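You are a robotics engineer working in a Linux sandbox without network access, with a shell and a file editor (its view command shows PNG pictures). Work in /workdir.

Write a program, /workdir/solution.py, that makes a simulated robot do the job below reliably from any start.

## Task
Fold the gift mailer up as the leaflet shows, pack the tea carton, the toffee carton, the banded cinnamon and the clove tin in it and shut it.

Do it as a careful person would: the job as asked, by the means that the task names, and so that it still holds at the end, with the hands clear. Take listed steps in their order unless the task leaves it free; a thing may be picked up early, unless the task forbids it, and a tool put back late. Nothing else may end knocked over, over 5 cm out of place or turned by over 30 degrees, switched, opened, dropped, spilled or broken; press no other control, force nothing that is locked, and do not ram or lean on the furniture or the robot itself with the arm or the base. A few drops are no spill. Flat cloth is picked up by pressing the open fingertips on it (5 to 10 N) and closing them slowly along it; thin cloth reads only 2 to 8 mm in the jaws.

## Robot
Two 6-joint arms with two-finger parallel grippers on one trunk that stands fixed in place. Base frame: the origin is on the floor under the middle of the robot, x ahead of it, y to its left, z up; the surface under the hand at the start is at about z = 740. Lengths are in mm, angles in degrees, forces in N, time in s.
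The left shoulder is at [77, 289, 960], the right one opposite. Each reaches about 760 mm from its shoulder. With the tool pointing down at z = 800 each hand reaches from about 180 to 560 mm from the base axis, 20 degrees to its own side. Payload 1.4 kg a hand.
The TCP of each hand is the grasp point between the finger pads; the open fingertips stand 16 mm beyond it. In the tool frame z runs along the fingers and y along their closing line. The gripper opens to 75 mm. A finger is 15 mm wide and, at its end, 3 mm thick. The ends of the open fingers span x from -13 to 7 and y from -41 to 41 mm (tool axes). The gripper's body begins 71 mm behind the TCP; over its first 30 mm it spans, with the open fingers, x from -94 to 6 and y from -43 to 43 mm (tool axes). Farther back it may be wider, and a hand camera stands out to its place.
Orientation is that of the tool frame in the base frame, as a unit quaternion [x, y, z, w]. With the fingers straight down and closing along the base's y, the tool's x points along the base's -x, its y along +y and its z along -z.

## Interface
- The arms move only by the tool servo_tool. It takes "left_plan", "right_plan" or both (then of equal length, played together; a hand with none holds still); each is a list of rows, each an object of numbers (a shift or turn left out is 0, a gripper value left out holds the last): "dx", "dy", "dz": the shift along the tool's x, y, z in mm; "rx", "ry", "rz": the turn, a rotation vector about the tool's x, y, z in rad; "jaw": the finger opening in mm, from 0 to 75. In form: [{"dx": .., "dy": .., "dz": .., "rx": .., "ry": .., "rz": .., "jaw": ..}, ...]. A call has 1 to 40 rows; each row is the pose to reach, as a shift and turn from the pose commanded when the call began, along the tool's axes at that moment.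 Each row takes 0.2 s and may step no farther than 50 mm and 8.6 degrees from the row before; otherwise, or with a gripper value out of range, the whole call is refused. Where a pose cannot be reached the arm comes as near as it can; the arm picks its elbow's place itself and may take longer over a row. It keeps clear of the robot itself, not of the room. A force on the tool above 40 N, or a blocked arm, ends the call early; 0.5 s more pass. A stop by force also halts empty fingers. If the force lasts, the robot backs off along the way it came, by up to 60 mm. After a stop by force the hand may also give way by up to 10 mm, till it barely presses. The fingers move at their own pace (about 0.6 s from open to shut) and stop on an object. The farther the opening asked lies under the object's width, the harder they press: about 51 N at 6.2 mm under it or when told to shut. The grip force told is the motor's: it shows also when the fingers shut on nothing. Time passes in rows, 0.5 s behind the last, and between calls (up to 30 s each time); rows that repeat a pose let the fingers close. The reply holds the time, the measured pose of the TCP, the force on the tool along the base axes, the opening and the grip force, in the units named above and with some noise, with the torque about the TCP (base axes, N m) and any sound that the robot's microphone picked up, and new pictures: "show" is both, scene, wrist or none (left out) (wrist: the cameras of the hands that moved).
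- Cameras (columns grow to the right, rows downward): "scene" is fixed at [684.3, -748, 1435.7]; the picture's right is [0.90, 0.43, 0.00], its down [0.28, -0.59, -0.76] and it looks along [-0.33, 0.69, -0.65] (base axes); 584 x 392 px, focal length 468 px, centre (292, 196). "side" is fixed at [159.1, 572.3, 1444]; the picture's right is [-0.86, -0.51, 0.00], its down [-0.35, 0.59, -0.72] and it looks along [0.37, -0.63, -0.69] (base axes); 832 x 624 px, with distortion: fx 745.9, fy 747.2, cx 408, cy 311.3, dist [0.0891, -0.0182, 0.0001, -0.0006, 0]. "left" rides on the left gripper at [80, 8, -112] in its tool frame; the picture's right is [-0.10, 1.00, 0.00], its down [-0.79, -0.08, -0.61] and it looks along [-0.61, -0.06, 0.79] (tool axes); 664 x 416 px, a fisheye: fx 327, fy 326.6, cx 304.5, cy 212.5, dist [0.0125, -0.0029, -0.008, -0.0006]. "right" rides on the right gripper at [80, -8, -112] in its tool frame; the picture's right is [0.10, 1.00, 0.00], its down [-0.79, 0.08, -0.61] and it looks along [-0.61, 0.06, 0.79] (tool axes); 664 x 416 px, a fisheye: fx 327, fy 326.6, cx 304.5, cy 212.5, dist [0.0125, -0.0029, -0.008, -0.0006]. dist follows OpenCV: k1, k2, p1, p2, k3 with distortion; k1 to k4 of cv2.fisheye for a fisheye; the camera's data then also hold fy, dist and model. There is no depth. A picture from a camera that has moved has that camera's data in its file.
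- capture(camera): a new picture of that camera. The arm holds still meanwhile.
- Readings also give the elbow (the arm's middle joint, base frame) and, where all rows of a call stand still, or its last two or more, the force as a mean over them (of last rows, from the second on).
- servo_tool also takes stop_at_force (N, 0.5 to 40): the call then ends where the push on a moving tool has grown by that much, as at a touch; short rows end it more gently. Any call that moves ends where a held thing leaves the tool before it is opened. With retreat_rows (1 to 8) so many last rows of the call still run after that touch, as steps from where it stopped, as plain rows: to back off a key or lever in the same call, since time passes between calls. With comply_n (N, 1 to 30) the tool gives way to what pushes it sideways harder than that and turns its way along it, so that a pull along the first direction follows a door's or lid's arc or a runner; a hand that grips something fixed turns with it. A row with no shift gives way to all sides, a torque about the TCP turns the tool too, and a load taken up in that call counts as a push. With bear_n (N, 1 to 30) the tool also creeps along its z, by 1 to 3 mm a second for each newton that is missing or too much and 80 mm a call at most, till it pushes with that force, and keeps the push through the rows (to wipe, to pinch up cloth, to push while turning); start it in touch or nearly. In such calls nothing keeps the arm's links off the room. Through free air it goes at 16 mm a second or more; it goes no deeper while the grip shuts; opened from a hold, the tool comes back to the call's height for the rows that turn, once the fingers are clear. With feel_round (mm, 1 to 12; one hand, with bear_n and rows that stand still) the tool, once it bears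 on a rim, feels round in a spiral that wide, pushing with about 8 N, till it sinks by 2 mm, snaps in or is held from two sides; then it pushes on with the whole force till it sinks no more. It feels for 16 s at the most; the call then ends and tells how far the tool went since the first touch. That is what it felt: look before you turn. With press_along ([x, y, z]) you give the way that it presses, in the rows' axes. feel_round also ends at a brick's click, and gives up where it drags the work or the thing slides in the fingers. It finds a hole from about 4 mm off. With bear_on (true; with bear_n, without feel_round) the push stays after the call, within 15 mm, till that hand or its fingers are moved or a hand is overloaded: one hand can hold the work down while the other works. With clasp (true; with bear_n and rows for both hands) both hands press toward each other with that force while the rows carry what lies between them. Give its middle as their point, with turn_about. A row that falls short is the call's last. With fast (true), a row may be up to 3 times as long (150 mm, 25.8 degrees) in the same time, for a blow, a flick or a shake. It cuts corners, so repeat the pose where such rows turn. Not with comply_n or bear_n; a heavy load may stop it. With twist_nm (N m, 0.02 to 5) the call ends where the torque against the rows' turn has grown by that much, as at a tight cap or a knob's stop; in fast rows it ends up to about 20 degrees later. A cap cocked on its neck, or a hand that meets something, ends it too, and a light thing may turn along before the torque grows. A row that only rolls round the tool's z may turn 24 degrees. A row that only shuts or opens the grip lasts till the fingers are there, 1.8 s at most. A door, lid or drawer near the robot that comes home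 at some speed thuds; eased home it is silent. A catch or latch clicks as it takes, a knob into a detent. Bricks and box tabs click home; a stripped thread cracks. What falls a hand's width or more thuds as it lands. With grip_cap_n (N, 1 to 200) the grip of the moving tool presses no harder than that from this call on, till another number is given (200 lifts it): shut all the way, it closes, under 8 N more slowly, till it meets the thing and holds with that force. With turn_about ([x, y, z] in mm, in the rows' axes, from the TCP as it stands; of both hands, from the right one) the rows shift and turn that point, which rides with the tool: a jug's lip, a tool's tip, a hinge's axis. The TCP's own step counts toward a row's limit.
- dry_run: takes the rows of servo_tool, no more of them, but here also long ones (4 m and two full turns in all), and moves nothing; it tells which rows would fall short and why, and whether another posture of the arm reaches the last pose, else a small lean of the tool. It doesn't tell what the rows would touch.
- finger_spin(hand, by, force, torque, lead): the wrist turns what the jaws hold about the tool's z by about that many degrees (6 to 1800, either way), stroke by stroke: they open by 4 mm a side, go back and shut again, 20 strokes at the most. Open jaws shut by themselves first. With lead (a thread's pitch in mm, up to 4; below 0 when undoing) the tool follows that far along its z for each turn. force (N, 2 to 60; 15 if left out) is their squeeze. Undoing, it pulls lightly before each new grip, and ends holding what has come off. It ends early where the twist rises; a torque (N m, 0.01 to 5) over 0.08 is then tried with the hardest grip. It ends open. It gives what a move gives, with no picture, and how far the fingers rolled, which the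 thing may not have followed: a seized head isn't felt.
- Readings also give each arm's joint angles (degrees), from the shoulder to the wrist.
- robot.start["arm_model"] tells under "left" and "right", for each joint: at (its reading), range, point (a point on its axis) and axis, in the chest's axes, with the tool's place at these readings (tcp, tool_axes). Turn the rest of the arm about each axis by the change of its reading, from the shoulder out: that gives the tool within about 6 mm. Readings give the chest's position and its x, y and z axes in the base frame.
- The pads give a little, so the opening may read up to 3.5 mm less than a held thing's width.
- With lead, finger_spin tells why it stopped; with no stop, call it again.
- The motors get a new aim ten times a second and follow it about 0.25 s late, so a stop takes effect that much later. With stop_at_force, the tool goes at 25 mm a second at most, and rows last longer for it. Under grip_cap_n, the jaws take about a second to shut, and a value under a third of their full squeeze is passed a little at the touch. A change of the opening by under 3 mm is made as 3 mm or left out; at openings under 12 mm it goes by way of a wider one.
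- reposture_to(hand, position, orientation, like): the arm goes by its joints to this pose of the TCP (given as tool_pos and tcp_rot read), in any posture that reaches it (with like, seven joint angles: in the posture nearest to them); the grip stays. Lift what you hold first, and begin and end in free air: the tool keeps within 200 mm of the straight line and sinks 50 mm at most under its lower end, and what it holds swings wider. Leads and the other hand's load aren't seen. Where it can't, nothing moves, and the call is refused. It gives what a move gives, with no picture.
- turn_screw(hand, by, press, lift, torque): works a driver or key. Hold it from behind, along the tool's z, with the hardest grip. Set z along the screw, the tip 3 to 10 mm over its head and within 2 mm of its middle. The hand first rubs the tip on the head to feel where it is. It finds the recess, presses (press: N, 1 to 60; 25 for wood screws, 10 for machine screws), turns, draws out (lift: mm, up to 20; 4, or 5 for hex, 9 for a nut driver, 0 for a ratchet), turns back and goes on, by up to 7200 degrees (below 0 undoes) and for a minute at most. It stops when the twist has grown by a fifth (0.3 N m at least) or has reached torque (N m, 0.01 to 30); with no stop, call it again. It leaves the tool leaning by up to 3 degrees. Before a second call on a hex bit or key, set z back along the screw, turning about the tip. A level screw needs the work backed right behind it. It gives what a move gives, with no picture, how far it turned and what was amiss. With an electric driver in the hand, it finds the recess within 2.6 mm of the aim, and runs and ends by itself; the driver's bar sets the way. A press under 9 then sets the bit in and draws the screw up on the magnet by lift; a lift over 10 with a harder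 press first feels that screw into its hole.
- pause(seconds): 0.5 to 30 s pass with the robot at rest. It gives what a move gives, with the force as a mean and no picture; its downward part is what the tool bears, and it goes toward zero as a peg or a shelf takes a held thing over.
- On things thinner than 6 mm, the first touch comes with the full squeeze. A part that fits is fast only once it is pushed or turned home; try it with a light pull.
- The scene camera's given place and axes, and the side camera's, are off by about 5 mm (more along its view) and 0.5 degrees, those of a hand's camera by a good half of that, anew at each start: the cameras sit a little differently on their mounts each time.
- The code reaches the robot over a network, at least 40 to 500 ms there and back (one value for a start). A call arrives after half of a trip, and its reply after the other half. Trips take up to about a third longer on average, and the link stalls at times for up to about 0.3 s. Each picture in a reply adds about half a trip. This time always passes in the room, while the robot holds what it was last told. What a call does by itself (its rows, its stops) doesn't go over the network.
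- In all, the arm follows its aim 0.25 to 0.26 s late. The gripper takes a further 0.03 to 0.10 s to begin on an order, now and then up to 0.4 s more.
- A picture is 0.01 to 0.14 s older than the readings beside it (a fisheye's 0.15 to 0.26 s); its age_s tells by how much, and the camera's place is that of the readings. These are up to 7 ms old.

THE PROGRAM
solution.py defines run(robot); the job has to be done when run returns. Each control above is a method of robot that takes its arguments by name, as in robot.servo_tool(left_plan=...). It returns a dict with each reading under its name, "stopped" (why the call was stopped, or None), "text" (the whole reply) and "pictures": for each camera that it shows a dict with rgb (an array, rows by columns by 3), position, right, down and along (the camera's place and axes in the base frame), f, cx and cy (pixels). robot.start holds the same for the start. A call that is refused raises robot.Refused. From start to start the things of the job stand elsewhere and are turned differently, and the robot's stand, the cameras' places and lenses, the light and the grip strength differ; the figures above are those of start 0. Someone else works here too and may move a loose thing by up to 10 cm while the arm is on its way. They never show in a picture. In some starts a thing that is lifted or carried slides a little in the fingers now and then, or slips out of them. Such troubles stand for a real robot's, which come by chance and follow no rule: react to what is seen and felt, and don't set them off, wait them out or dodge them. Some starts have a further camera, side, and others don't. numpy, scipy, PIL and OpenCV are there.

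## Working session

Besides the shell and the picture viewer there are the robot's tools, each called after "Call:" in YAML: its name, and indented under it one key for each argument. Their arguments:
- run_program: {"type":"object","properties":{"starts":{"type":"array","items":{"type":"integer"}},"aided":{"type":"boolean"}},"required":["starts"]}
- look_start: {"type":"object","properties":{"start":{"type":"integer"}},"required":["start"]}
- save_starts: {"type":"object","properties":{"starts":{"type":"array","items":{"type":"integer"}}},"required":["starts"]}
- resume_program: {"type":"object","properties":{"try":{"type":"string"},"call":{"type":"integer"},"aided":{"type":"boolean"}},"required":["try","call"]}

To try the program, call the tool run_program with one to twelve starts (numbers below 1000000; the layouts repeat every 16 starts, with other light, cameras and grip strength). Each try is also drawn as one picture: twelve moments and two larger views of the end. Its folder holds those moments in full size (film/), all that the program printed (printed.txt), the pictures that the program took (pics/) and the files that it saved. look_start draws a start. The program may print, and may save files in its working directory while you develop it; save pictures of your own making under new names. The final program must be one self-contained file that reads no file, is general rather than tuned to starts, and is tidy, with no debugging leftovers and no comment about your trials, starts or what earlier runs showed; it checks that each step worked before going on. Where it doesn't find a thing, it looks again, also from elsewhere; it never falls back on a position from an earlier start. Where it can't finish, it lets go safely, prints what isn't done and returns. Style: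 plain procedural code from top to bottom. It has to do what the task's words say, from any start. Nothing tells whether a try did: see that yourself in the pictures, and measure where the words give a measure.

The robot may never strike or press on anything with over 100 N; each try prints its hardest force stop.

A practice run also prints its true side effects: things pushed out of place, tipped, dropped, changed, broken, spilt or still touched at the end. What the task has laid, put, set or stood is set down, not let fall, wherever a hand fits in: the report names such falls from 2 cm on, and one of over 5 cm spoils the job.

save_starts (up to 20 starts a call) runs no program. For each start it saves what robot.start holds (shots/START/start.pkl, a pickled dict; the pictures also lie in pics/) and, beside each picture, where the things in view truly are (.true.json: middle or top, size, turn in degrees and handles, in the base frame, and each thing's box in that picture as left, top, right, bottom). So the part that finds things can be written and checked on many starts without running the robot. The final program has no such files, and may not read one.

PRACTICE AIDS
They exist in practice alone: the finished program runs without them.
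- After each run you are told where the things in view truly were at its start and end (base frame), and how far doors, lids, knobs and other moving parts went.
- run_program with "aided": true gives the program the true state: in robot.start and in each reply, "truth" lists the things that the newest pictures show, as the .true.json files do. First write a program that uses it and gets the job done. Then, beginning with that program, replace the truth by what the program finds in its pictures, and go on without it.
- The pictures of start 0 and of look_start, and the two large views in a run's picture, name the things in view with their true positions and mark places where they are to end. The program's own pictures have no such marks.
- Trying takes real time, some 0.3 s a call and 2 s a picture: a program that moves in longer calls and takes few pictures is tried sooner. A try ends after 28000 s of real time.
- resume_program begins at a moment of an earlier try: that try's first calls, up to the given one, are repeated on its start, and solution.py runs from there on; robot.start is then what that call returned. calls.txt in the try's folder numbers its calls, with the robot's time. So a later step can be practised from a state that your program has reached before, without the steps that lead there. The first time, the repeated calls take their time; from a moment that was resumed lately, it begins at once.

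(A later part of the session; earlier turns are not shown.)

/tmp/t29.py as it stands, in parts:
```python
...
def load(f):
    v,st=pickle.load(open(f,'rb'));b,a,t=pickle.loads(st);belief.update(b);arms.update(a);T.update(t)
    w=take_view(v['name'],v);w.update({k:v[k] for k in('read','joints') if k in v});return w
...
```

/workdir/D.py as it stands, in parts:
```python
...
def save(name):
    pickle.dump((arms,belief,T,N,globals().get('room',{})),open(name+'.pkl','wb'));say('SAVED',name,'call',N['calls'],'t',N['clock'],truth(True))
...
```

```bash
cd /workdir; cat parts/40_arrange.py; cat parts/60_pack.py; cat parts/80_steps.py parts/90_run.py
```

```text
# ------------------------------------------------------------ making room

CENTRE = np.array([45, 0, 0])
WORK = 438
ANY_HOLD = [holding(pitch, roll) for roll in (0, 9, -9) for pitch in (PITCH, 20, 0, -20)]


def shoulder(hand):
    return np.array([60, 300 * SIDE[hand], TABLE])


def nearest_hand(place):
    return "left" if place[1] > -30 else "right"


def overview(robot, swing, pitch):
    """Pictures of the table from both hands, held high and swung outward by so many degrees."""
    for hand, side in SIDE.items():
        heading = turn(Z, swing * side)
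        travel(robot, hand, shoulder(hand) + heading @ (250, 0, 250), heading @ holding(pitch),
               jaw=75, settle=3)
    return [photograph(robot, hand) for hand in SIDE]


def fixed_cameras(robot):
    return [name for name in robot.start["pictures"] if name not in SIDE]


def survey(robot):
    """Find the blank, learn the errors of cameras and arms from it, and chart the table."""
    close = overview(robot, -25, 25)
    for pose in ((10, 5), (35, 20), (-5, 45)):
        close += overview(robot, *pose)
        fixed = [photograph(robot, name) for name in fixed_cameras(robot)]
        place, match = find_blank(fixed + close)
        say('blank',place,match)
        if match > 0.5:
            break
    else:
        raise Trouble("the mailer's blank was not found")
    for hand in SIDE:
        fit_fingertips([view for view in close if view["name"] == hand])
    assume(PLACE, place, np.array([15, 15, 4]))
    fit_views(fixed)
    fit_views(close, (40, 30, 20, 12, 6, 4, 3, 3))
    map_table(fixed + close)
    return fixed + close


def search(robot, names, views=()):
    """Find goods on the table, looking from more and more places."""
    for pose in ((0, 15), (35, 15), (-35, 15), (10, 40), None):
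        found = {name: find_good(views, name) for name in names if views}
        room.update({name: seen for name, seen in found.items() if seen is not None})
        names = [name for name in names if found.get(name) is None]
        if not names:
            return
        if pose:
            views = overview(robot, *pose) + [photograph(robot, "scene")]
    raise Trouble("not found: " + ", ".join(names))


def work_place():
    """Where the blank's middle can lie before the robot, clear of the leaflet and the edge."""
    places = np.outer(np.arange(348, 484, 4.0), X)
    ahead = charted(room["clear"], places[:, None] + [(241, y, 0) for y in (-90, 0, 90)]).min(1)
    behind = charted(room["table"], places[:, None] + [(-175, y, 0) for y in (-200, 200)]).max(1)
    cost = (np.abs(places[:, 0] - WORK) + 9 * np.maximum(10 - ahead, 0)
            + 3 * np.maximum(8 - behind, 0) + 999 * (ahead == 0))
    return places[cost.argmin()]


def astray():
    """The shift and turn that would bring the mailer to its place, and how much is too much.

    Close to the trunk the flat blank lies askew, which leaves a hand room at its front edge.
    Once the lid stands up, clear of the leaflet, the mailer can move out.
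    """
    ahead = room["middle"][0]
    yaw = np.interp(ahead, (368, 424), (34, 0))
    if folded("front") > 50:
        ahead, yaw = WORK if folded("back") > 60 else ahead, 0
    shift = (ahead * X - at(*CENTRE)) * (1, 1, 0)
    return shift, wrap(yaw - belief["values"][2]), np.interp(ahead, (365, WORK), (7, 11))


def swept():
    """How far each cell is from all that the blank, and later the hands, will pass over."""
    start, shift = belief["values"][PLACE], astray()[0]
    passed = np.any([footprint(start + shift * part) for part in np.linspace(0, 1, 12)], axis=0)
    return CELL * distance_transform_edt(~passed & (np.abs(GRID[..., 1]) > 300))


def draw_near(robot, hand, name):
    """Slide a good that lies too far off or too close in for a grip, by a finger on its top."""
    out = unit((room[name][:3] - shoulder(hand)) * (1, 1, 0)) if room[name][0] > 300 else -X
    top = GOODS[name][2] * Z
    rots = [aim(out * slope - Z, np.cross(Z, out) * SIDE[hand])
            for slope in (0.4, 0.6, 0.8, 1, 1.3)]
    rot = next((rot for rot in rots if leeway(hand, room[name][:3] + 20 * out + top, rot) > 10),
               rots[-1])
    travel(robot, hand, room[name][:3] - 15 * out + 90 * Z, rot, jaw=75, settle=2)
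    seen = find_good([photograph(robot, hand)], name, near=room[name][:3])
    if seen is None:
        raise Trouble(f"the {name} is not where it was")
    place = seen[:3] + top - 4 * out
    others = np.array([room[other][:3] for other in GOODS if other != name])
    length = np.clip(np.linalg.norm(place - shoulder(hand)) - 500, 40, 170)
    ends = [place - length * turn(Z, angle) @ out for angle in (0, 20, -20, 40, -40)]
    end = max(ends, key=lambda end: min(90, np.linalg.norm(
        np.linspace(place, end, 8)[2:, None] - others, axis=2).min()))
    hold_down(robot, hand, place, rot, 5, 0)
    pull = 2.5 * unit(end - place) - 5 * Z
    move(robot, hand, (place, rot, pull), (end, rot, pull), step=8, settle=2)
    room[name] = np.r_[where(hand)[0][:2], TABLE, seen[3]]
    lift_off(robot, hand, 70)


def set_aside(robot, hand, name, distance):
    """Carry a good, low over the table, to a free spot beside the work."""
    free = ((distance > 80) & (room["table"] > 55) & (GRID[..., 0] > 348)
            & (np.linalg.norm((GRID - shoulder(hand))[..., :2], axis=2) < 470))
    for other in set(GOODS) - {name}:
        free &= np.linalg.norm((GRID - room[other][:3])[..., :2], axis=2) > 115
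    spots = sorted(GRID[free][::3], key=lambda spot: np.linalg.norm(spot - room[name][:3]))
    goals = (np.r_[spot[:2], TABLE, 0] for spot in spots)
    goal = next((goal for goal in goals if min(
        leeway(hand, *grip_at(goal, holding(), lift), GRIP) for lift in (0, 80)) > 18), None)
    if goal is None:
        raise Trouble(f"there is no free spot for the {name}")
    grip = take(robot, hand, name, ANY_HOLD)
    if grip is None:
        return False
    hold = grip[1]
    move(robot, hand, grip_at(*grip, 32), point=GRIP, step=12, settle=0, patience=0)
    travel(robot, hand, *grip_at(goal, hold, 32), GRIP, settle=0, patience=0)
    set_down(robot, hand, name, goal, hold)
    move(robot, hand, grip_at(goal, hold, 90), point=GRIP, settle=0)
    return True


def make_ready(robot, name):
    """See to it that a good lies out of the way, where it can be gripped for packing."""
    distance = swept()
    for _ in range(6):
        pose = room[name]
        hand = nearest_hand(pose)
        if (charted(distance, corners(name, pose)).min() > 35
                and choose_grip(hand, name, pose, [holding()])):
            return
        try:
            if choose_grip(hand, name, pose, ANY_HOLD) is None:
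                draw_near(robot, hand, name)
            elif set_aside(robot, hand, name, distance):
                return
            else:
                search(robot, [name])
        except Trouble as trouble:
            recover(robot, trouble)
            search(robot, [name])
    raise Trouble(f"the {name} could not be set ready")


def make_way(robot, hand):
    travel(robot, hand, np.array([320, 350 * SIDE[hand], TABLE + 240]), holding(10))


def recover(robot, trouble):
    """After a move that went wrong, set down what is held, let go and take both hands away."""
    print("trouble:", trouble)
    say('RECOVER',trouble)
    for hand, side in SIDE.items():
        place, rot = where(hand)
        with suppress(Trouble):
            if arms[hand]["jaw"] == 0 and arms[hand]["width"] > 24:
                if np.linalg.norm((place - at(0, 0, 0))[:2]) < 170:
                    above, place = np.r_[place[:2], TABLE + 110], at(0, 230 * side, 110)
                    move(robot, hand, (above, rot), (place, rot))
                place[2] = TABLE + 8
            move(robot, hand, (place, rot), step=8, settle=2)
        with suppress(Trouble):
            set_jaws(robot, hand, min(arms[hand]["width"] + 20, 75))
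        with suppress(Trouble):
            if place[2] < TABLE + 150:
                back = 60 * rot[:, 2] * (rot[0, 2] < 0, 1, 1)
                move(robot, hand, (place - back + 40 * Z, rot), step=12)
        with suppress(Trouble):
            make_way(robot, hand)
        with suppress(robot.Refused):
            take_up_command(robot, hand)


def still_there(robot, hand):
    """Look from above whether the mailer is where it was last seen."""
    before = at(0, 0, 0)
    doubt(PLACE, (3, 3, 1))
    return misfit(look(robot, hand)) < 0.08 and np.linalg.norm(at(0, 0, 0) - before) < 15


def best_stroke(strokes):
    """Of strokes (hand, places, cost), the one that gets farthest, and tool axes for it.

    A finger that is pushed away from the robot digs into the table, so pulls are preferred.
    """
    plans = []
    for (hand, places, cost), pitch, spin in product(strokes, (0, 22), (0, -45, 45, -90, 90)):
        rot = turn(Y, -pitch) @ turn(Z, spin) @ TOOL_DOWN
        good = list(takewhile(lambda place: charted(room["table"], place) > 18
                              and leeway(hand, place, rot) > 12, places))
        if len(good) > 3:
            away = max(unit(good[-1] - good[0])[0], 0)
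            cost += abs(spin) / 200 + pitch / 8 + away * (3 + pitch)
            plans.append((len(good) - cost, hand, np.array(good), rot))
    if not plans:
        raise Trouble("the blank lies out of reach")
    return max(plans, key=lambda plan: plan[0])[1:]


def drag_blank(robot, shift):
    """Press two fingertips on the blank and slide it as far as one hand can, up to a shift."""
    shifts = np.linspace(0 * shift, 1.15 * shift, 16)
    hand, places, rot = best_stroke(
        (hand, at(x, y, CARD) + shifts, np.hypot(x - CENTRE[0], y) / 30)
        for hand in SIDE for x in (-50, 0, 50, 120, 185) for y in (-45, 0, 45))
    travel(robot, hand, places[0] + 75 * Z, rot, jaw=75, settle=2)
    if still_there(robot, hand):
        pull = 6 * unit(shift) - 12 * Z
        hold_down(robot, hand, places[0], rot, 12, 75)
        move(robot, hand, (places[0], rot, pull), (places[-1], rot, pull), step=11, settle=3)
        rep(('dragged',len(places),local(places[0]),local(places[-1])),hand)
        lift_off(robot, hand, 100)


def swing_blank(robot, angle):
    """Pin the blank's middle with one hand, and push it round by an edge with the other."""
    middle, way, strokes = at(*CENTRE), np.sign(angle), []
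    for x, y, cost in ((58, 205, 0), (-58, -205, 0), (252, -93, 0), (-120, -118, 10),
                       (-90, 155, 12), (188, -149, 12)):
        arc = [middle + turn(Z, part) @ (at(x, y * way, 0) - middle)
               for part in np.r_[-5 * way, -2.5 * way, steps(0, angle, 4)]]
        strokes += [(hand, list(takewhile(lambda place: side * (place - middle)[1] > 60, arc)),
                     cost) for hand, side in SIDE.items()]
    hand, places, rot = best_stroke(strokes)
    pin = aim(np.array([0.4, 0.6 * SIDE[hand], -1]), -X)
    travel(robot, OTHER[hand], middle + 80 * Z, pin, jaw=75, settle=2)
    if not still_there(robot, OTHER[hand]):
        return
    hold_down(robot, OTHER[hand], middle + CARD * Z, pin, 8, 0)
    travel(robot, hand, places[0] + 60 * Z, rot, jaw=0)
    hold_down(robot, hand, places[0], rot, 5, 0)
    places[:, 2] = where(hand)[0][2]
    stops = [(place, rot, 3 * push - 4 * Z)
             for place, push in zip(places, unit(np.gradient(places, axis=0)))]
    move(robot, hand, *stops[:-1], step=12, settle=2)
    follow(robot, hand, [(*stop, 0) for stop in (stops[-2], stops[-1], stops[-1])], most=4)
    rep(('swung',len(places),local(places[0]),local(places[-1])),hand)
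    move(robot, hand, (places[-2], rot), (places[-2] + 80 * Z, rot), step=20)
    lift_off(robot, OTHER[hand], 80)


def lay_blank(robot):
    """Slide and turn the blank till it lies at the work place."""
    for tolerance in [1] * 9 + [1.4] * 7:
        shift, angle, slack = astray()
        askew = abs(angle) > 4 * tolerance
        try:
            if np.linalg.norm(shift / (slack, 18, 1)) > tolerance + askew * (shift[0] > -slack):
                drag_blank(robot, shift)
            elif askew:
                swing_blank(robot, angle)
            else:
                return
        except Trouble as trouble:
            recover(robot, trouble)
        views = overview(robot, -25, 25) + [photograph(robot, "scene")]
        assume(PLACE, find_blank(views)[0], np.array([8, 8, 3]))
        fit_views(views)
    raise Trouble("the blank could not be laid straight")


# ----------------------------------------------------------------- packing
# Three goods lie side by side on the mailer's floor, and the tin on the tea carton.

PACKING = {"tea carton": (6, -8, CARD), "toffee carton": (6, 50, CARD),
           "banded cinnamon": (4, -58, CARD), "clove tin": (16, -7, CARD + 20)}


def fell_inside(views, name, lost_at):
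    """Whether a good that left the fingers over the mailer is seen in it, and not beside it."""
    middle = at(0, 0, 0)
    return (np.linalg.norm((lost_at - middle)[:2]) < 130
            and find_good(views, name, 0, middle, 300) is None
            and find_good(views, name, CARD, middle, 110) is not None)


def pack(robot, hand, name):
    """Take a good, carry it low to the mailer's side, lift it over the wall and lay it in."""
    stand_by(robot, OTHER[hand])
    grip = take(robot, hand, name, [holding()])
    if grip is None:
        raise Trouble(f"the {name} was not gripped")
    spot = np.array(PACKING[name])
    hold = holding(roll=spot[1] / 7)

    def pose(x, y, z):
        return np.r_[at(x, y, z), belief["values"][2]]

    def carry(*stops):
        move(robot, hand, *[grip_at(pose(*stop), hold) for stop in stops], point=GRIP, patience=0)

    beside = 205 * SIDE[hand]
    move(robot, hand, grip_at(*grip, 32), point=GRIP, step=12, settle=0, patience=0)
    glance(robot, OTHER[hand])
    travel(robot, hand, *grip_at(pose(0, beside, 32), hold), GRIP, settle=0, patience=0)
    carry((0, beside, 82), (0, 0.85 * beside, 94), (*spot[:2], 94), (*spot[:2], 84))
    assume(PLAY[hand], 0, JOINT_PLAY)
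    if not fit_mailer([photograph(robot, hand)], ()):
        raise Trouble("the mailer is not under the " + name)
    carry((*spot[:2], 78))
    set_down(robot, hand, name, pose(*spot), hold)
    move(robot, hand, grip_at(pose(*spot[:2], 85), hold), point=GRIP, settle=0)
    move(robot, hand, grip_at(pose(0, beside, 100), hold), point=GRIP, step=35, jaw=75)


# --------------------------------------------------------------- the steps
# Each step returns the creases that it has worked on, with the angles it expects of them.

TRIES = 5


def inspect(robot, expected):
    """Measure the mailer from both sides; failing that, from above."""
    doubt([CREASE[crease] for crease in ("front", "back", "lid")], 2.5)
    for crease, angle in expected.items():
        assume(CREASE[crease], angle, 5)
    stand_by(robot, "left", "right")
    for hand in SIDE:
        assume(PLAY[hand], 0, JOINT_PLAY)
    views = [photograph(robot, name) for name in ("left", "right", "scene")]
    if not (fit_mailer(views, expected) or fit_mailer(views + overview(robot, -25, 25), expected)):
        raise Trouble("the mailer is not seen as it should be")
    return views


def set_straight(robot):
    """Bring the mailer back to the work place if it has strayed."""
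    shift, angle, slack = astray()
    if abs(shift[0]) < 1.5 * slack and abs(shift[1]) < 28 and abs(angle) < 7 or folded("lid") > 25:
        return
    if folded("front") < 50:
        lay_blank(robot)
    else:
        hand, yaw = nearest_hand(at(-56.5, 0, 0)), belief["values"][2] + angle
        place = at(*CENTRE) + shift - turn(Z, yaw) @ CENTRE
        hold_front(robot, hand, 0)
        assume(PLACE, (*place[:2], yaw), np.array([6, 6, 3]))
        move(robot, hand, front_hold(hand), step=8, settle=3)
        let_go(robot, hand, 45)
    inspect(robot, {})


def attempt(robot, work, expected, done):
    """Do a piece of work till the pictures show that it is done."""
    for _ in range(TRIES):
        try:
            set_straight(robot)
            work()
            inspect(robot, expected)
        except Trouble as trouble:
            recover(robot, trouble)
            inspect(robot, {crease: folded(crease) for crease in expected})
        if done():
            return
        say('NOT DONE',expected)
    raise Trouble("could not fold: " + ", ".join(expected))


def raise_front_edge(robot):
    def work():
        hand = "left" if belief["values"][2] > 10 else "right"
        rot = tool((0, -0.12 * SIDE[hand], -1), (0, SIDE[hand], 0))
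        make_way(robot, OTHER[hand])
        peel(robot, hand, "front", (-119.2, -66, 0), rot, 44, next(squeezes))

    squeezes = cycle((10, 13, 11))
    stand_by(robot, "left", "right")
    attempt(robot, work, {"front": 16}, lambda: folded("front") > 10)


def raise_side_edges(robot):
    for hand, side in SIDE.items():
        crease, squeezes = f"{hand} inner", cycle((7, 10, 12))
        attempt(robot, lambda: peel(robot, hand, crease, (0, 233.7 * side, 0),
                                    side_tool(hand, 0, 0.08), 52, next(squeezes)),
                {crease: 21}, lambda: folded(crease) > 12)


def raise_front(robot):
    for hand in SIDE:
        doubt(CREASE[f"{hand} front ear"], 1)

    def work():
        fold_front(robot)
        for hand in SIDE:
            assume(CREASE[f"{hand} front ear"], -15, 4)

    attempt(robot, work, {"front": 85}, lambda: folded("front") > 74)


def raise_back(robot):
    def work():
        if folded("back") < 14:
            crease_back(robot)
        else:
            hold_base(robot)
        fold_back(robot)
        doubt(CREASE["front"], 5)
        assume(CREASE["left inner"], 14, 5)
        for hand in SIDE:
            assume(CREASE[f"{hand} back ear"], -16, 4)

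    attempt(robot, work, {"back": 88}, lambda: folded("back") > 76)


def turn_ears_in(robot):
    for hand in SIDE:
        ears = {f"{hand} {wall} ear": wall for wall in ("back", "front")}

        def work():
            hold_front(robot, OTHER[hand])
            if folded("back") < 84 and folded(f"{hand} back ear") < 76:
                stand_lid_up(robot, hand)
            for ear, wall in ears.items():
                if folded(ear) < 76:
                    fold_ear(robot, hand, wall)
            stand_by(robot, hand)
            let_go(robot, OTHER[hand], 45)
            doubt([CREASE["front"], CREASE["back"]], 7)

        attempt(robot, work, dict.fromkeys(ears, 90), lambda: min(map(folded, ears)) >= 76)


def roll_sides(robot):
    for hand in ("right", "left"):
        side = [f"{hand} {part}" for part in ("outer", "top", "inner")]

        def work():
            hold_front(robot, OTHER[hand])
            if folded("back") < 85:
                stand_lid_up(robot, hand)
            if folded(side[0]) < 30:
                roll_side(robot, hand)
            else:
                close_side(robot, hand)
            seat_tabs(robot, hand)
            stand_by(robot, hand)
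            let_go(robot, OTHER[hand], 45)

        sounds.clear()
        attempt(robot, work, dict.fromkeys(side, 90),
                lambda: "click" in sounds and folded(side[0]) > 75)
        assume([CREASE[crease] for crease in (*side, f"{hand} front ear", f"{hand} back ear")],
               90, 0.5)
        save(hand + 'side')


def pack_goods(robot):
    for name in PACKING:
        for _ in range(6):
            try:
                set_straight(robot)
                make_ready(robot, name)
                pack(robot, nearest_hand(room[name]), name)
                break
            except Trouble as trouble:
                lost_at = where(nearest_hand(room[name]))[0]
                recover(robot, trouble)
                views = inspect(robot, {})
                if fell_inside(views, name, lost_at):
                    break
                search(robot, [name], views)
                say('   found',name,local(room[name][:3]),room[name][3])
        else:
            raise Trouble(f"the {name} could not be packed")
        inspect(robot, {})
        goods()


def turn_flaps_in(robot):
    for hand in SIDE:
        def work():
            hold_front(robot, OTHER[hand])
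            fold_wing(robot, hand)
            stand_by(robot, hand)
            let_go(robot, OTHER[hand], 45)

        attempt(robot, work, {f"{hand} wing": 92}, lambda: folded(f"{hand} wing") > 82)

    def work():
        hold_front(robot, "left")
        crease_tuck(robot)
        stand_by(robot, "right")
        let_go(robot, "left", 45)

    attempt(robot, work, {"tuck": 41}, lambda: folded("tuck") > 30)


def shut(robot):
    attempt(robot, lambda: shut_lid(robot), {"lid": 90, "tuck": 90}, lambda: folded("lid") > 83)


def clear_table(robot):
    search(robot, list(GOODS), survey(robot))
    room["middle"] = work_place()
    say('goal',room['middle'])
    for name in sorted(GOODS, key=lambda name: room[name][0]):
        make_ready(robot, name)


STEPS = [clear_table, lay_blank, raise_front_edge, raise_front, raise_side_edges, raise_back,
         turn_ears_in, roll_sides, pack_goods, turn_flaps_in, shut]


def run(robot):
    start_belief()
    arms.update({hand: {"jaw": 75, "unsure": False} for hand in SIDE})
    note_readings(robot.start)
    for hand in SIDE:
        rest_where_read(hand)
    for number, step in enumerate(STEPS):
        try:
            step(robot)
        except (Trouble, ValueError, robot.Refused) as trouble:
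            recover(robot, trouble)
            names = [left.__name__.replace("_", " ") for left in STEPS[number:]]
            print("not done:", ", ".join(names))
            return
    print("done")
```

```bash
cd /workdir; wc -l runs/092_start68/calls.txt; tail -130 runs/092_start68/calls.txt | cut -c1-200 | head -90; ls runs/092_start68/pics | tail -60
```

```text
574 runs/092_start68/calls.txt
445 1122.0 s reposture_to
446 1123.3 s servo_tool
447 1125.3 s servo_tool
448 1127.8 s servo_tool
449 1130.4 s servo_tool
450 1131.4 s reposture_to
451 1134.8 s servo_tool
452 1135.0 s capture
453 1135.5 s capture
454 1135.8 s capture
455 1142.3 s servo_tool
456 1142.6 s capture
457 1144.8 s servo_tool
458 1146.9 s servo_tool
459 1151.5 s servo_tool
460 1153.7 s servo_tool
461 1155.3 s servo_tool
462 1162.5 s servo_tool
463 1162.8 s capture
464 1167.4 s servo_tool
465 1167.7 s capture
466 1170.7 s servo_tool
467 1170.9 s capture
468 1172.5 s servo_tool
469 1174.5 s servo_tool
470 1177.4 s servo_tool
471 1178.4 s reposture_to
472 1179.7 s servo_tool
473 1181.7 s servo_tool
474 1184.3 s servo_tool
475 1187.3 s servo_tool
476 1188.2 s reposture_to
477 1191.6 s servo_tool
478 1191.8 s capture
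479 1192.3 s capture
480 1192.7 s capture
481 1199.5 s servo_tool
482 1199.7 s capture
483 1202.1 s servo_tool
484 1204.3 s servo_tool
485 1210.1 s servo_tool
486 1212.3 s servo_tool
487 1213.8 s servo_tool
488 1219.0 s servo_tool
489 1219.3 s capture
490 1221.9 s servo_tool
491 1222.2 s capture
492 1224.8 s servo_tool
493 1225.0 s capture
494 1226.6 s servo_tool
495 1228.6 s servo_tool
496 1231.5 s servo_tool
497 1232.5 s reposture_to
498 1233.9 s servo_tool
499 1235.8 s servo_tool
500 1238.4 s servo_tool
501 1241.8 s servo_tool
502 1242.8 s reposture_to
503 1246.2 s servo_tool
504 1246.4 s capture
505 1246.9 s capture
506 1247.4 s capture
507 1252.4 s servo_tool
508 1252.6 s capture
509 1256.3 s servo_tool
510 1260.6 s servo_tool
511 1260.9 s capture
512 1261.3 s capture
513 1261.7 s capture
514 1266.6 s servo_tool
515 1266.9 s capture
516 1269.5 s servo_tool
517 1271.8 s servo_tool
518 1277.0 s servo_tool
519 1279.2 s servo_tool
520 1282.6 s servo_tool
521 1286.8 s servo_tool
522 1287.1 s capture
523 1289.7 s servo_tool
524 1289.9 s capture
525 1291.5 s servo_tool
526 1293.5 s servo_tool
527 1296.5 s servo_tool
528 1297.4 s reposture_to
529 1298.8 s servo_tool
530 1300.7 s servo_tool
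531 1303.3 s servo_tool
532 1306.7 s servo_tool
533 1307.6 s reposture_to
534 1311.1 s servo_tool
514_right.json
514_right.png
525_left.json
525_left.png
526_right.json
526_right.png
527_scene.json
527_scene.png
529_right.json
529_right.png
536_right.json
536_right.png
538_right.json
538_right.png
540_right.json
540_right.png
551_left.json
551_left.png
552_right.json
552_right.png
553_scene.json
553_scene.png
555_right.json
555_right.png
558_left.json
558_left.png
559_right.json
559_right.png
560_scene.json
560_scene.png
562_right.json
562_right.png
569_right.json
569_right.png
571_right.json
571_right.png
582_left.json
582_left.png
583_right.json
583_right.png
584_scene.json
584_scene.png
586_right.json
586_right.png
589_left.json
589_left.png
590_right.json
590_right.png
591_scene.json
591_scene.png
593_right.json
593_right.png
600_right.json
600_right.png
611_left.json
611_left.png
612_right.json
612_right.png
613_scene.json
613_scene.png
```

View /workdir/runs/092_start68/film.png

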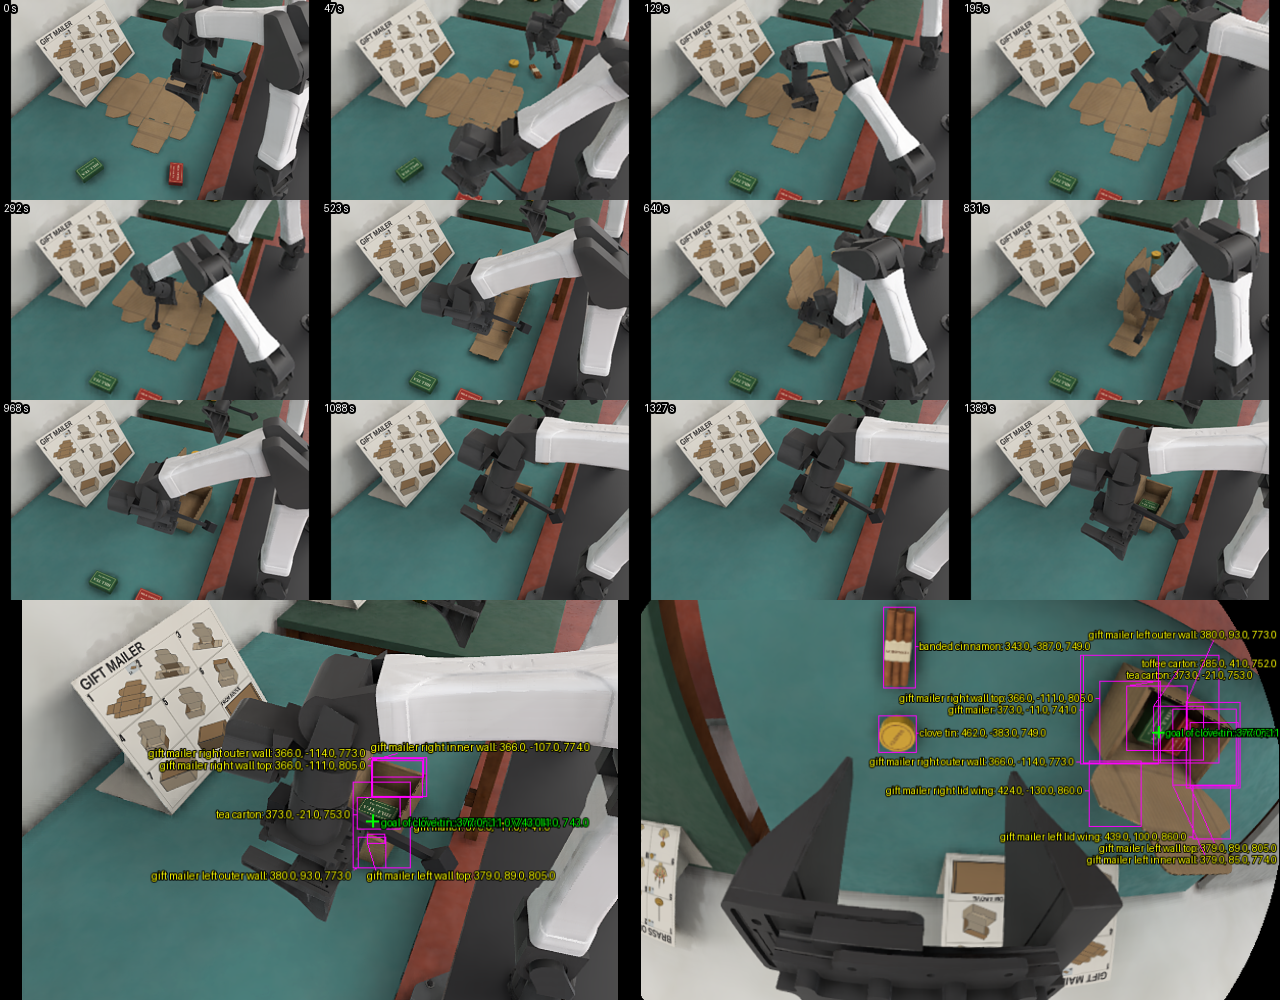

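```bash
cd /workdir; tail -48 runs/092_start68/calls.txt | head -30; python - <<'E'
from PIL import Image
import json
ns=['555_right','562_right','569_right','571_right','593_right','600_right']
W=Image.new('RGB',(664*2,416*3))
for i,n in enumerate(ns):
    W.paste(Image.open(f'runs/092_start68/pics/{n}.png').convert('RGB'),(664*(i%2),416*(i//2)))
    j=json.load(open(f'runs/092_start68/pics/{n}.json'));print(n,j.get('position'),j.get('along'))
W.save('/tmp/g.png')
E
cat parts/25_find.py | sed -n 1,260p
```

```text
527 1296.5 s servo_tool
528 1297.4 s reposture_to
529 1298.8 s servo_tool
530 1300.7 s servo_tool
531 1303.3 s servo_tool
532 1306.7 s servo_tool
533 1307.6 s reposture_to
534 1311.1 s servo_tool
535 1311.3 s capture
536 1311.7 s capture
537 1312.1 s capture
538 1317.2 s servo_tool
539 1317.5 s capture
540 1321.1 s servo_tool
541 1325.5 s servo_tool
542 1325.8 s capture
543 1326.2 s capture
544 1326.6 s capture
545 1331.5 s servo_tool
546 1331.7 s capture
547 1334.3 s servo_tool
548 1336.5 s servo_tool
549 1341.9 s servo_tool
550 1344.0 s servo_tool
551 1347.4 s servo_tool
552 1351.6 s servo_tool
553 1351.9 s capture
554 1353.4 s servo_tool
555 1355.4 s servo_tool
556 1358.4 s servo_tool
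555_right [410.4, -652.5, 879.5] [0.9456, 0.0197, -0.3245]
562_right [569.7, -687.5, 913.0] [0.8019, 0.2237, -0.554]
569_right [306.6, -601.7, 880.4] [0.9445, 0.0614, -0.3227]
571_right [408.2, -645.0, 879.3] [0.9278, -0.2021, -0.3136]
593_right [570.0, -686.1, 905.8] [0.8129, 0.2196, -0.5393]
600_right [304.2, -592.4, 879.5] [0.948, 0.0127, -0.3181]


# ----------------------------------------------------------------- finding
# A good's pose is the middle of its foot and the turn of its length: x, y, z, degrees.

GOODS = {"tea carton": (75, 45, 20), "toffee carton": (70, 42, 18),
         "banded cinnamon": (90, 28, 19), "clove tin": (48, 48, 19)}
TRUNK = 187
CELL = 4
GRID = np.stack(np.meshgrid(np.arange(0, 1000, CELL), np.arange(-800, 800, CELL), [0],
                            indexing="ij"), axis=-1)[:, :, 0].astype(float)
IN_RANGE = ((np.hypot(GRID[..., 0] - 60, np.abs(GRID[..., 1]) - 300) < 770)
            & (np.abs(GRID[..., 1]) < 690))
room = {}


def from_above(view, height):
    """What a view shows at each cell of a level plane; grey where it shows nothing."""
    camera = true_camera(view, belief["values"])
    points = GRID + (TABLE + height) * Z
    kinds = read(view["kind"] + 1, project(view, camera, points), 0) - 1
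    ahead = unit(points - camera[0]) @ camera[1][:, 2] > (0.3 if view["name"] in SIDE else 0.65)
    return np.where(ahead & (kinds >= 0), kinds, KIND["grey"])


def around(chart, near, far):
    """The mean of a chart over a ring round each cell."""
    cells = np.arange(-(far // CELL), far // CELL + 1) * CELL
    radius = np.hypot(*np.meshgrid(cells, cells))
    ring = np.float32((radius >= near) & (radius <= far))
    return cv2.filter2D(np.float32(chart), -1, ring / ring.sum(), borderType=cv2.BORDER_CONSTANT)


def corners(name, pose):
    length, width, height = GOODS[name]
    angles = np.radians(np.arange(45, 405, 22.5 if length == width else 90))
    ring = np.c_[np.cos(angles), np.sin(angles), 0 * angles]
    foot = ring / ring.max() * (length / 2, width / 2, 0) @ turn(Z, pose[3]).T + pose[:3]
    return np.r_[foot, foot + height * Z]


def fit_good(view, name, pose):
    """The pose near a guess where a good's outline best covers its colour, and how well."""
    camera = true_camera(view, belief["values"])
    own = np.uint8(view["kind"] == KIND[name])
    ground = (view["kind"] == KIND["table"]) | cv2.erode(view["card"], np.ones((5, 5)))

    def shares(pose):
        hull = cv2.convexHull(np.int32(project(view, camera, corners(name, pose)) * 16))
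        mask = cv2.fillConvexPoly(np.zeros_like(own), hull, 1, shift=4)
        return np.array([cv2.countNonZero(mask & own), cv2.countNonZero(mask & ground),
                         cv2.contourArea(hull) / 256 + 1])

    for size in (8, 8, 4, 2, 1, 1):
        for way in np.array([(0, 0, 0, 3), (1, 0, 0, 0), (0, 1, 0, 0)]):
            trials = pose + np.outer((0, 1, -1, 2, -2, 3, -3, 4, -4),
                                     way * size / 2 * (1, 1, 1, 1.8))
            pose = max(trials, key=lambda trial: shares(trial) @ (1, -1, 0))
    own, ground, area = shares(pose)
    return pose, (own - ground / 2) / area


def without_mailer(view):
    """A view with the mailer painted over, as the shade in it has the cinnamon's colour."""
    mask = silhouette(view, true_camera(view, belief["values"]), belief["values"])
    return dict(view, kind=np.where(mask, np.uint8(KIND["card"]), view["kind"]))


def find_good(views, name, floor=0, near=None, within=140):
    """Search views for a good that lies on the table or on card; None if it isn't seen."""
    if floor == 0 and folded("front") > 50:
        views = [without_mailer(view) for view in views]
    scores = []
    for view in views:
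        kinds = from_above(view, floor + 15)
        own = kinds == KIND[name]
        score = (around(1.5 * own - 0.5 * (kinds > KIND["grey"]), 0, 36).clip(0)
                 * (around(kinds <= KIND["card"], 56, 76) - 2 * around(own, 56, 76)))
        if near is not None:
            score *= np.linalg.norm((GRID - near)[..., :2], axis=2) < within
        scores.append(score)
    total = np.sum(scores, axis=0) * (room["table"] > 8) * IN_RANGE
    cell = np.unravel_index(total.argmax(), total.shape)
    guess = np.r_[GRID[cell][:2], TABLE + floor, 0]
    pose, quality = max((fit_good(view, name, guess) for view, score in zip(views, scores)
                         if score[cell] > 0.02), key=lambda fit: fit[1], default=(None, 0))
    return pose if quality > 0.22 else None


def find_blank(views):
    """Search views for the flat blank, at all turns; its place and how well it fits."""
    kinds = np.array([from_above(view, CARD) for view in views])
    card, table = (kinds == KIND["card"]).sum(axis=0), (kinds == KIND["table"]).sum(axis=0)
    chart = np.float32((card - table) / np.maximum(card + table, 1))
    cells = np.arange(-80, 81) * CELL
    spots = np.stack(np.meshgrid(cells, cells, [0], indexing="ij"), axis=-1)[:, :, 0]
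    fits = []
    for yaw in range(-180, 180, 4):
        inside = np.float32(panel_at(spots @ turn(Z, yaw)) >= 0)
        shape = 2 * inside - cv2.dilate(inside, np.ones((15, 15)))
        score = cv2.filter2D(chart, -1, shape / np.abs(shape).sum(), borderType=cv2.BORDER_CONSTANT)
        fits.append((score.max(), *GRID.reshape(-1, 3)[score.argmax(), :2], yaw))
    return max(fits)[1:], max(fits)[0]


def footprint(place):
    """The cells that the flat blank covers at a place."""
    return panel_at((GRID - (*place[:2], 0)) @ turn(Z, place[2])) >= 0


def map_table(views):
    """Chart the table top, and how far each cell is from what stands behind it."""
    bare = np.any([from_above(view, 0) == KIND["table"] for view in views], axis=0)
    pieces = label(binary_opening(bare | footprint(belief["values"][PLACE]), iterations=2))[0]
    top = np.uint8(pieces == np.bincount(pieces[pieces > 0]).argmax())
    top = cv2.morphologyEx(top, cv2.MORPH_CLOSE, np.ones((27, 27))) > 0
    room["table"] = CELL * (distance_transform_edt(top) - distance_transform_edt(~top))
    room["clear"] = CELL * distance_transform_edt(top | (GRID[..., 0] < 500))


def charted(chart, points):
    cells = np.clip((points[..., :2] - GRID[0, 0, :2]) / CELL, 0, np.array(chart.shape) - 1)
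    return chart[np.int32(cells[..., 0]), np.int32(cells[..., 1])]
```

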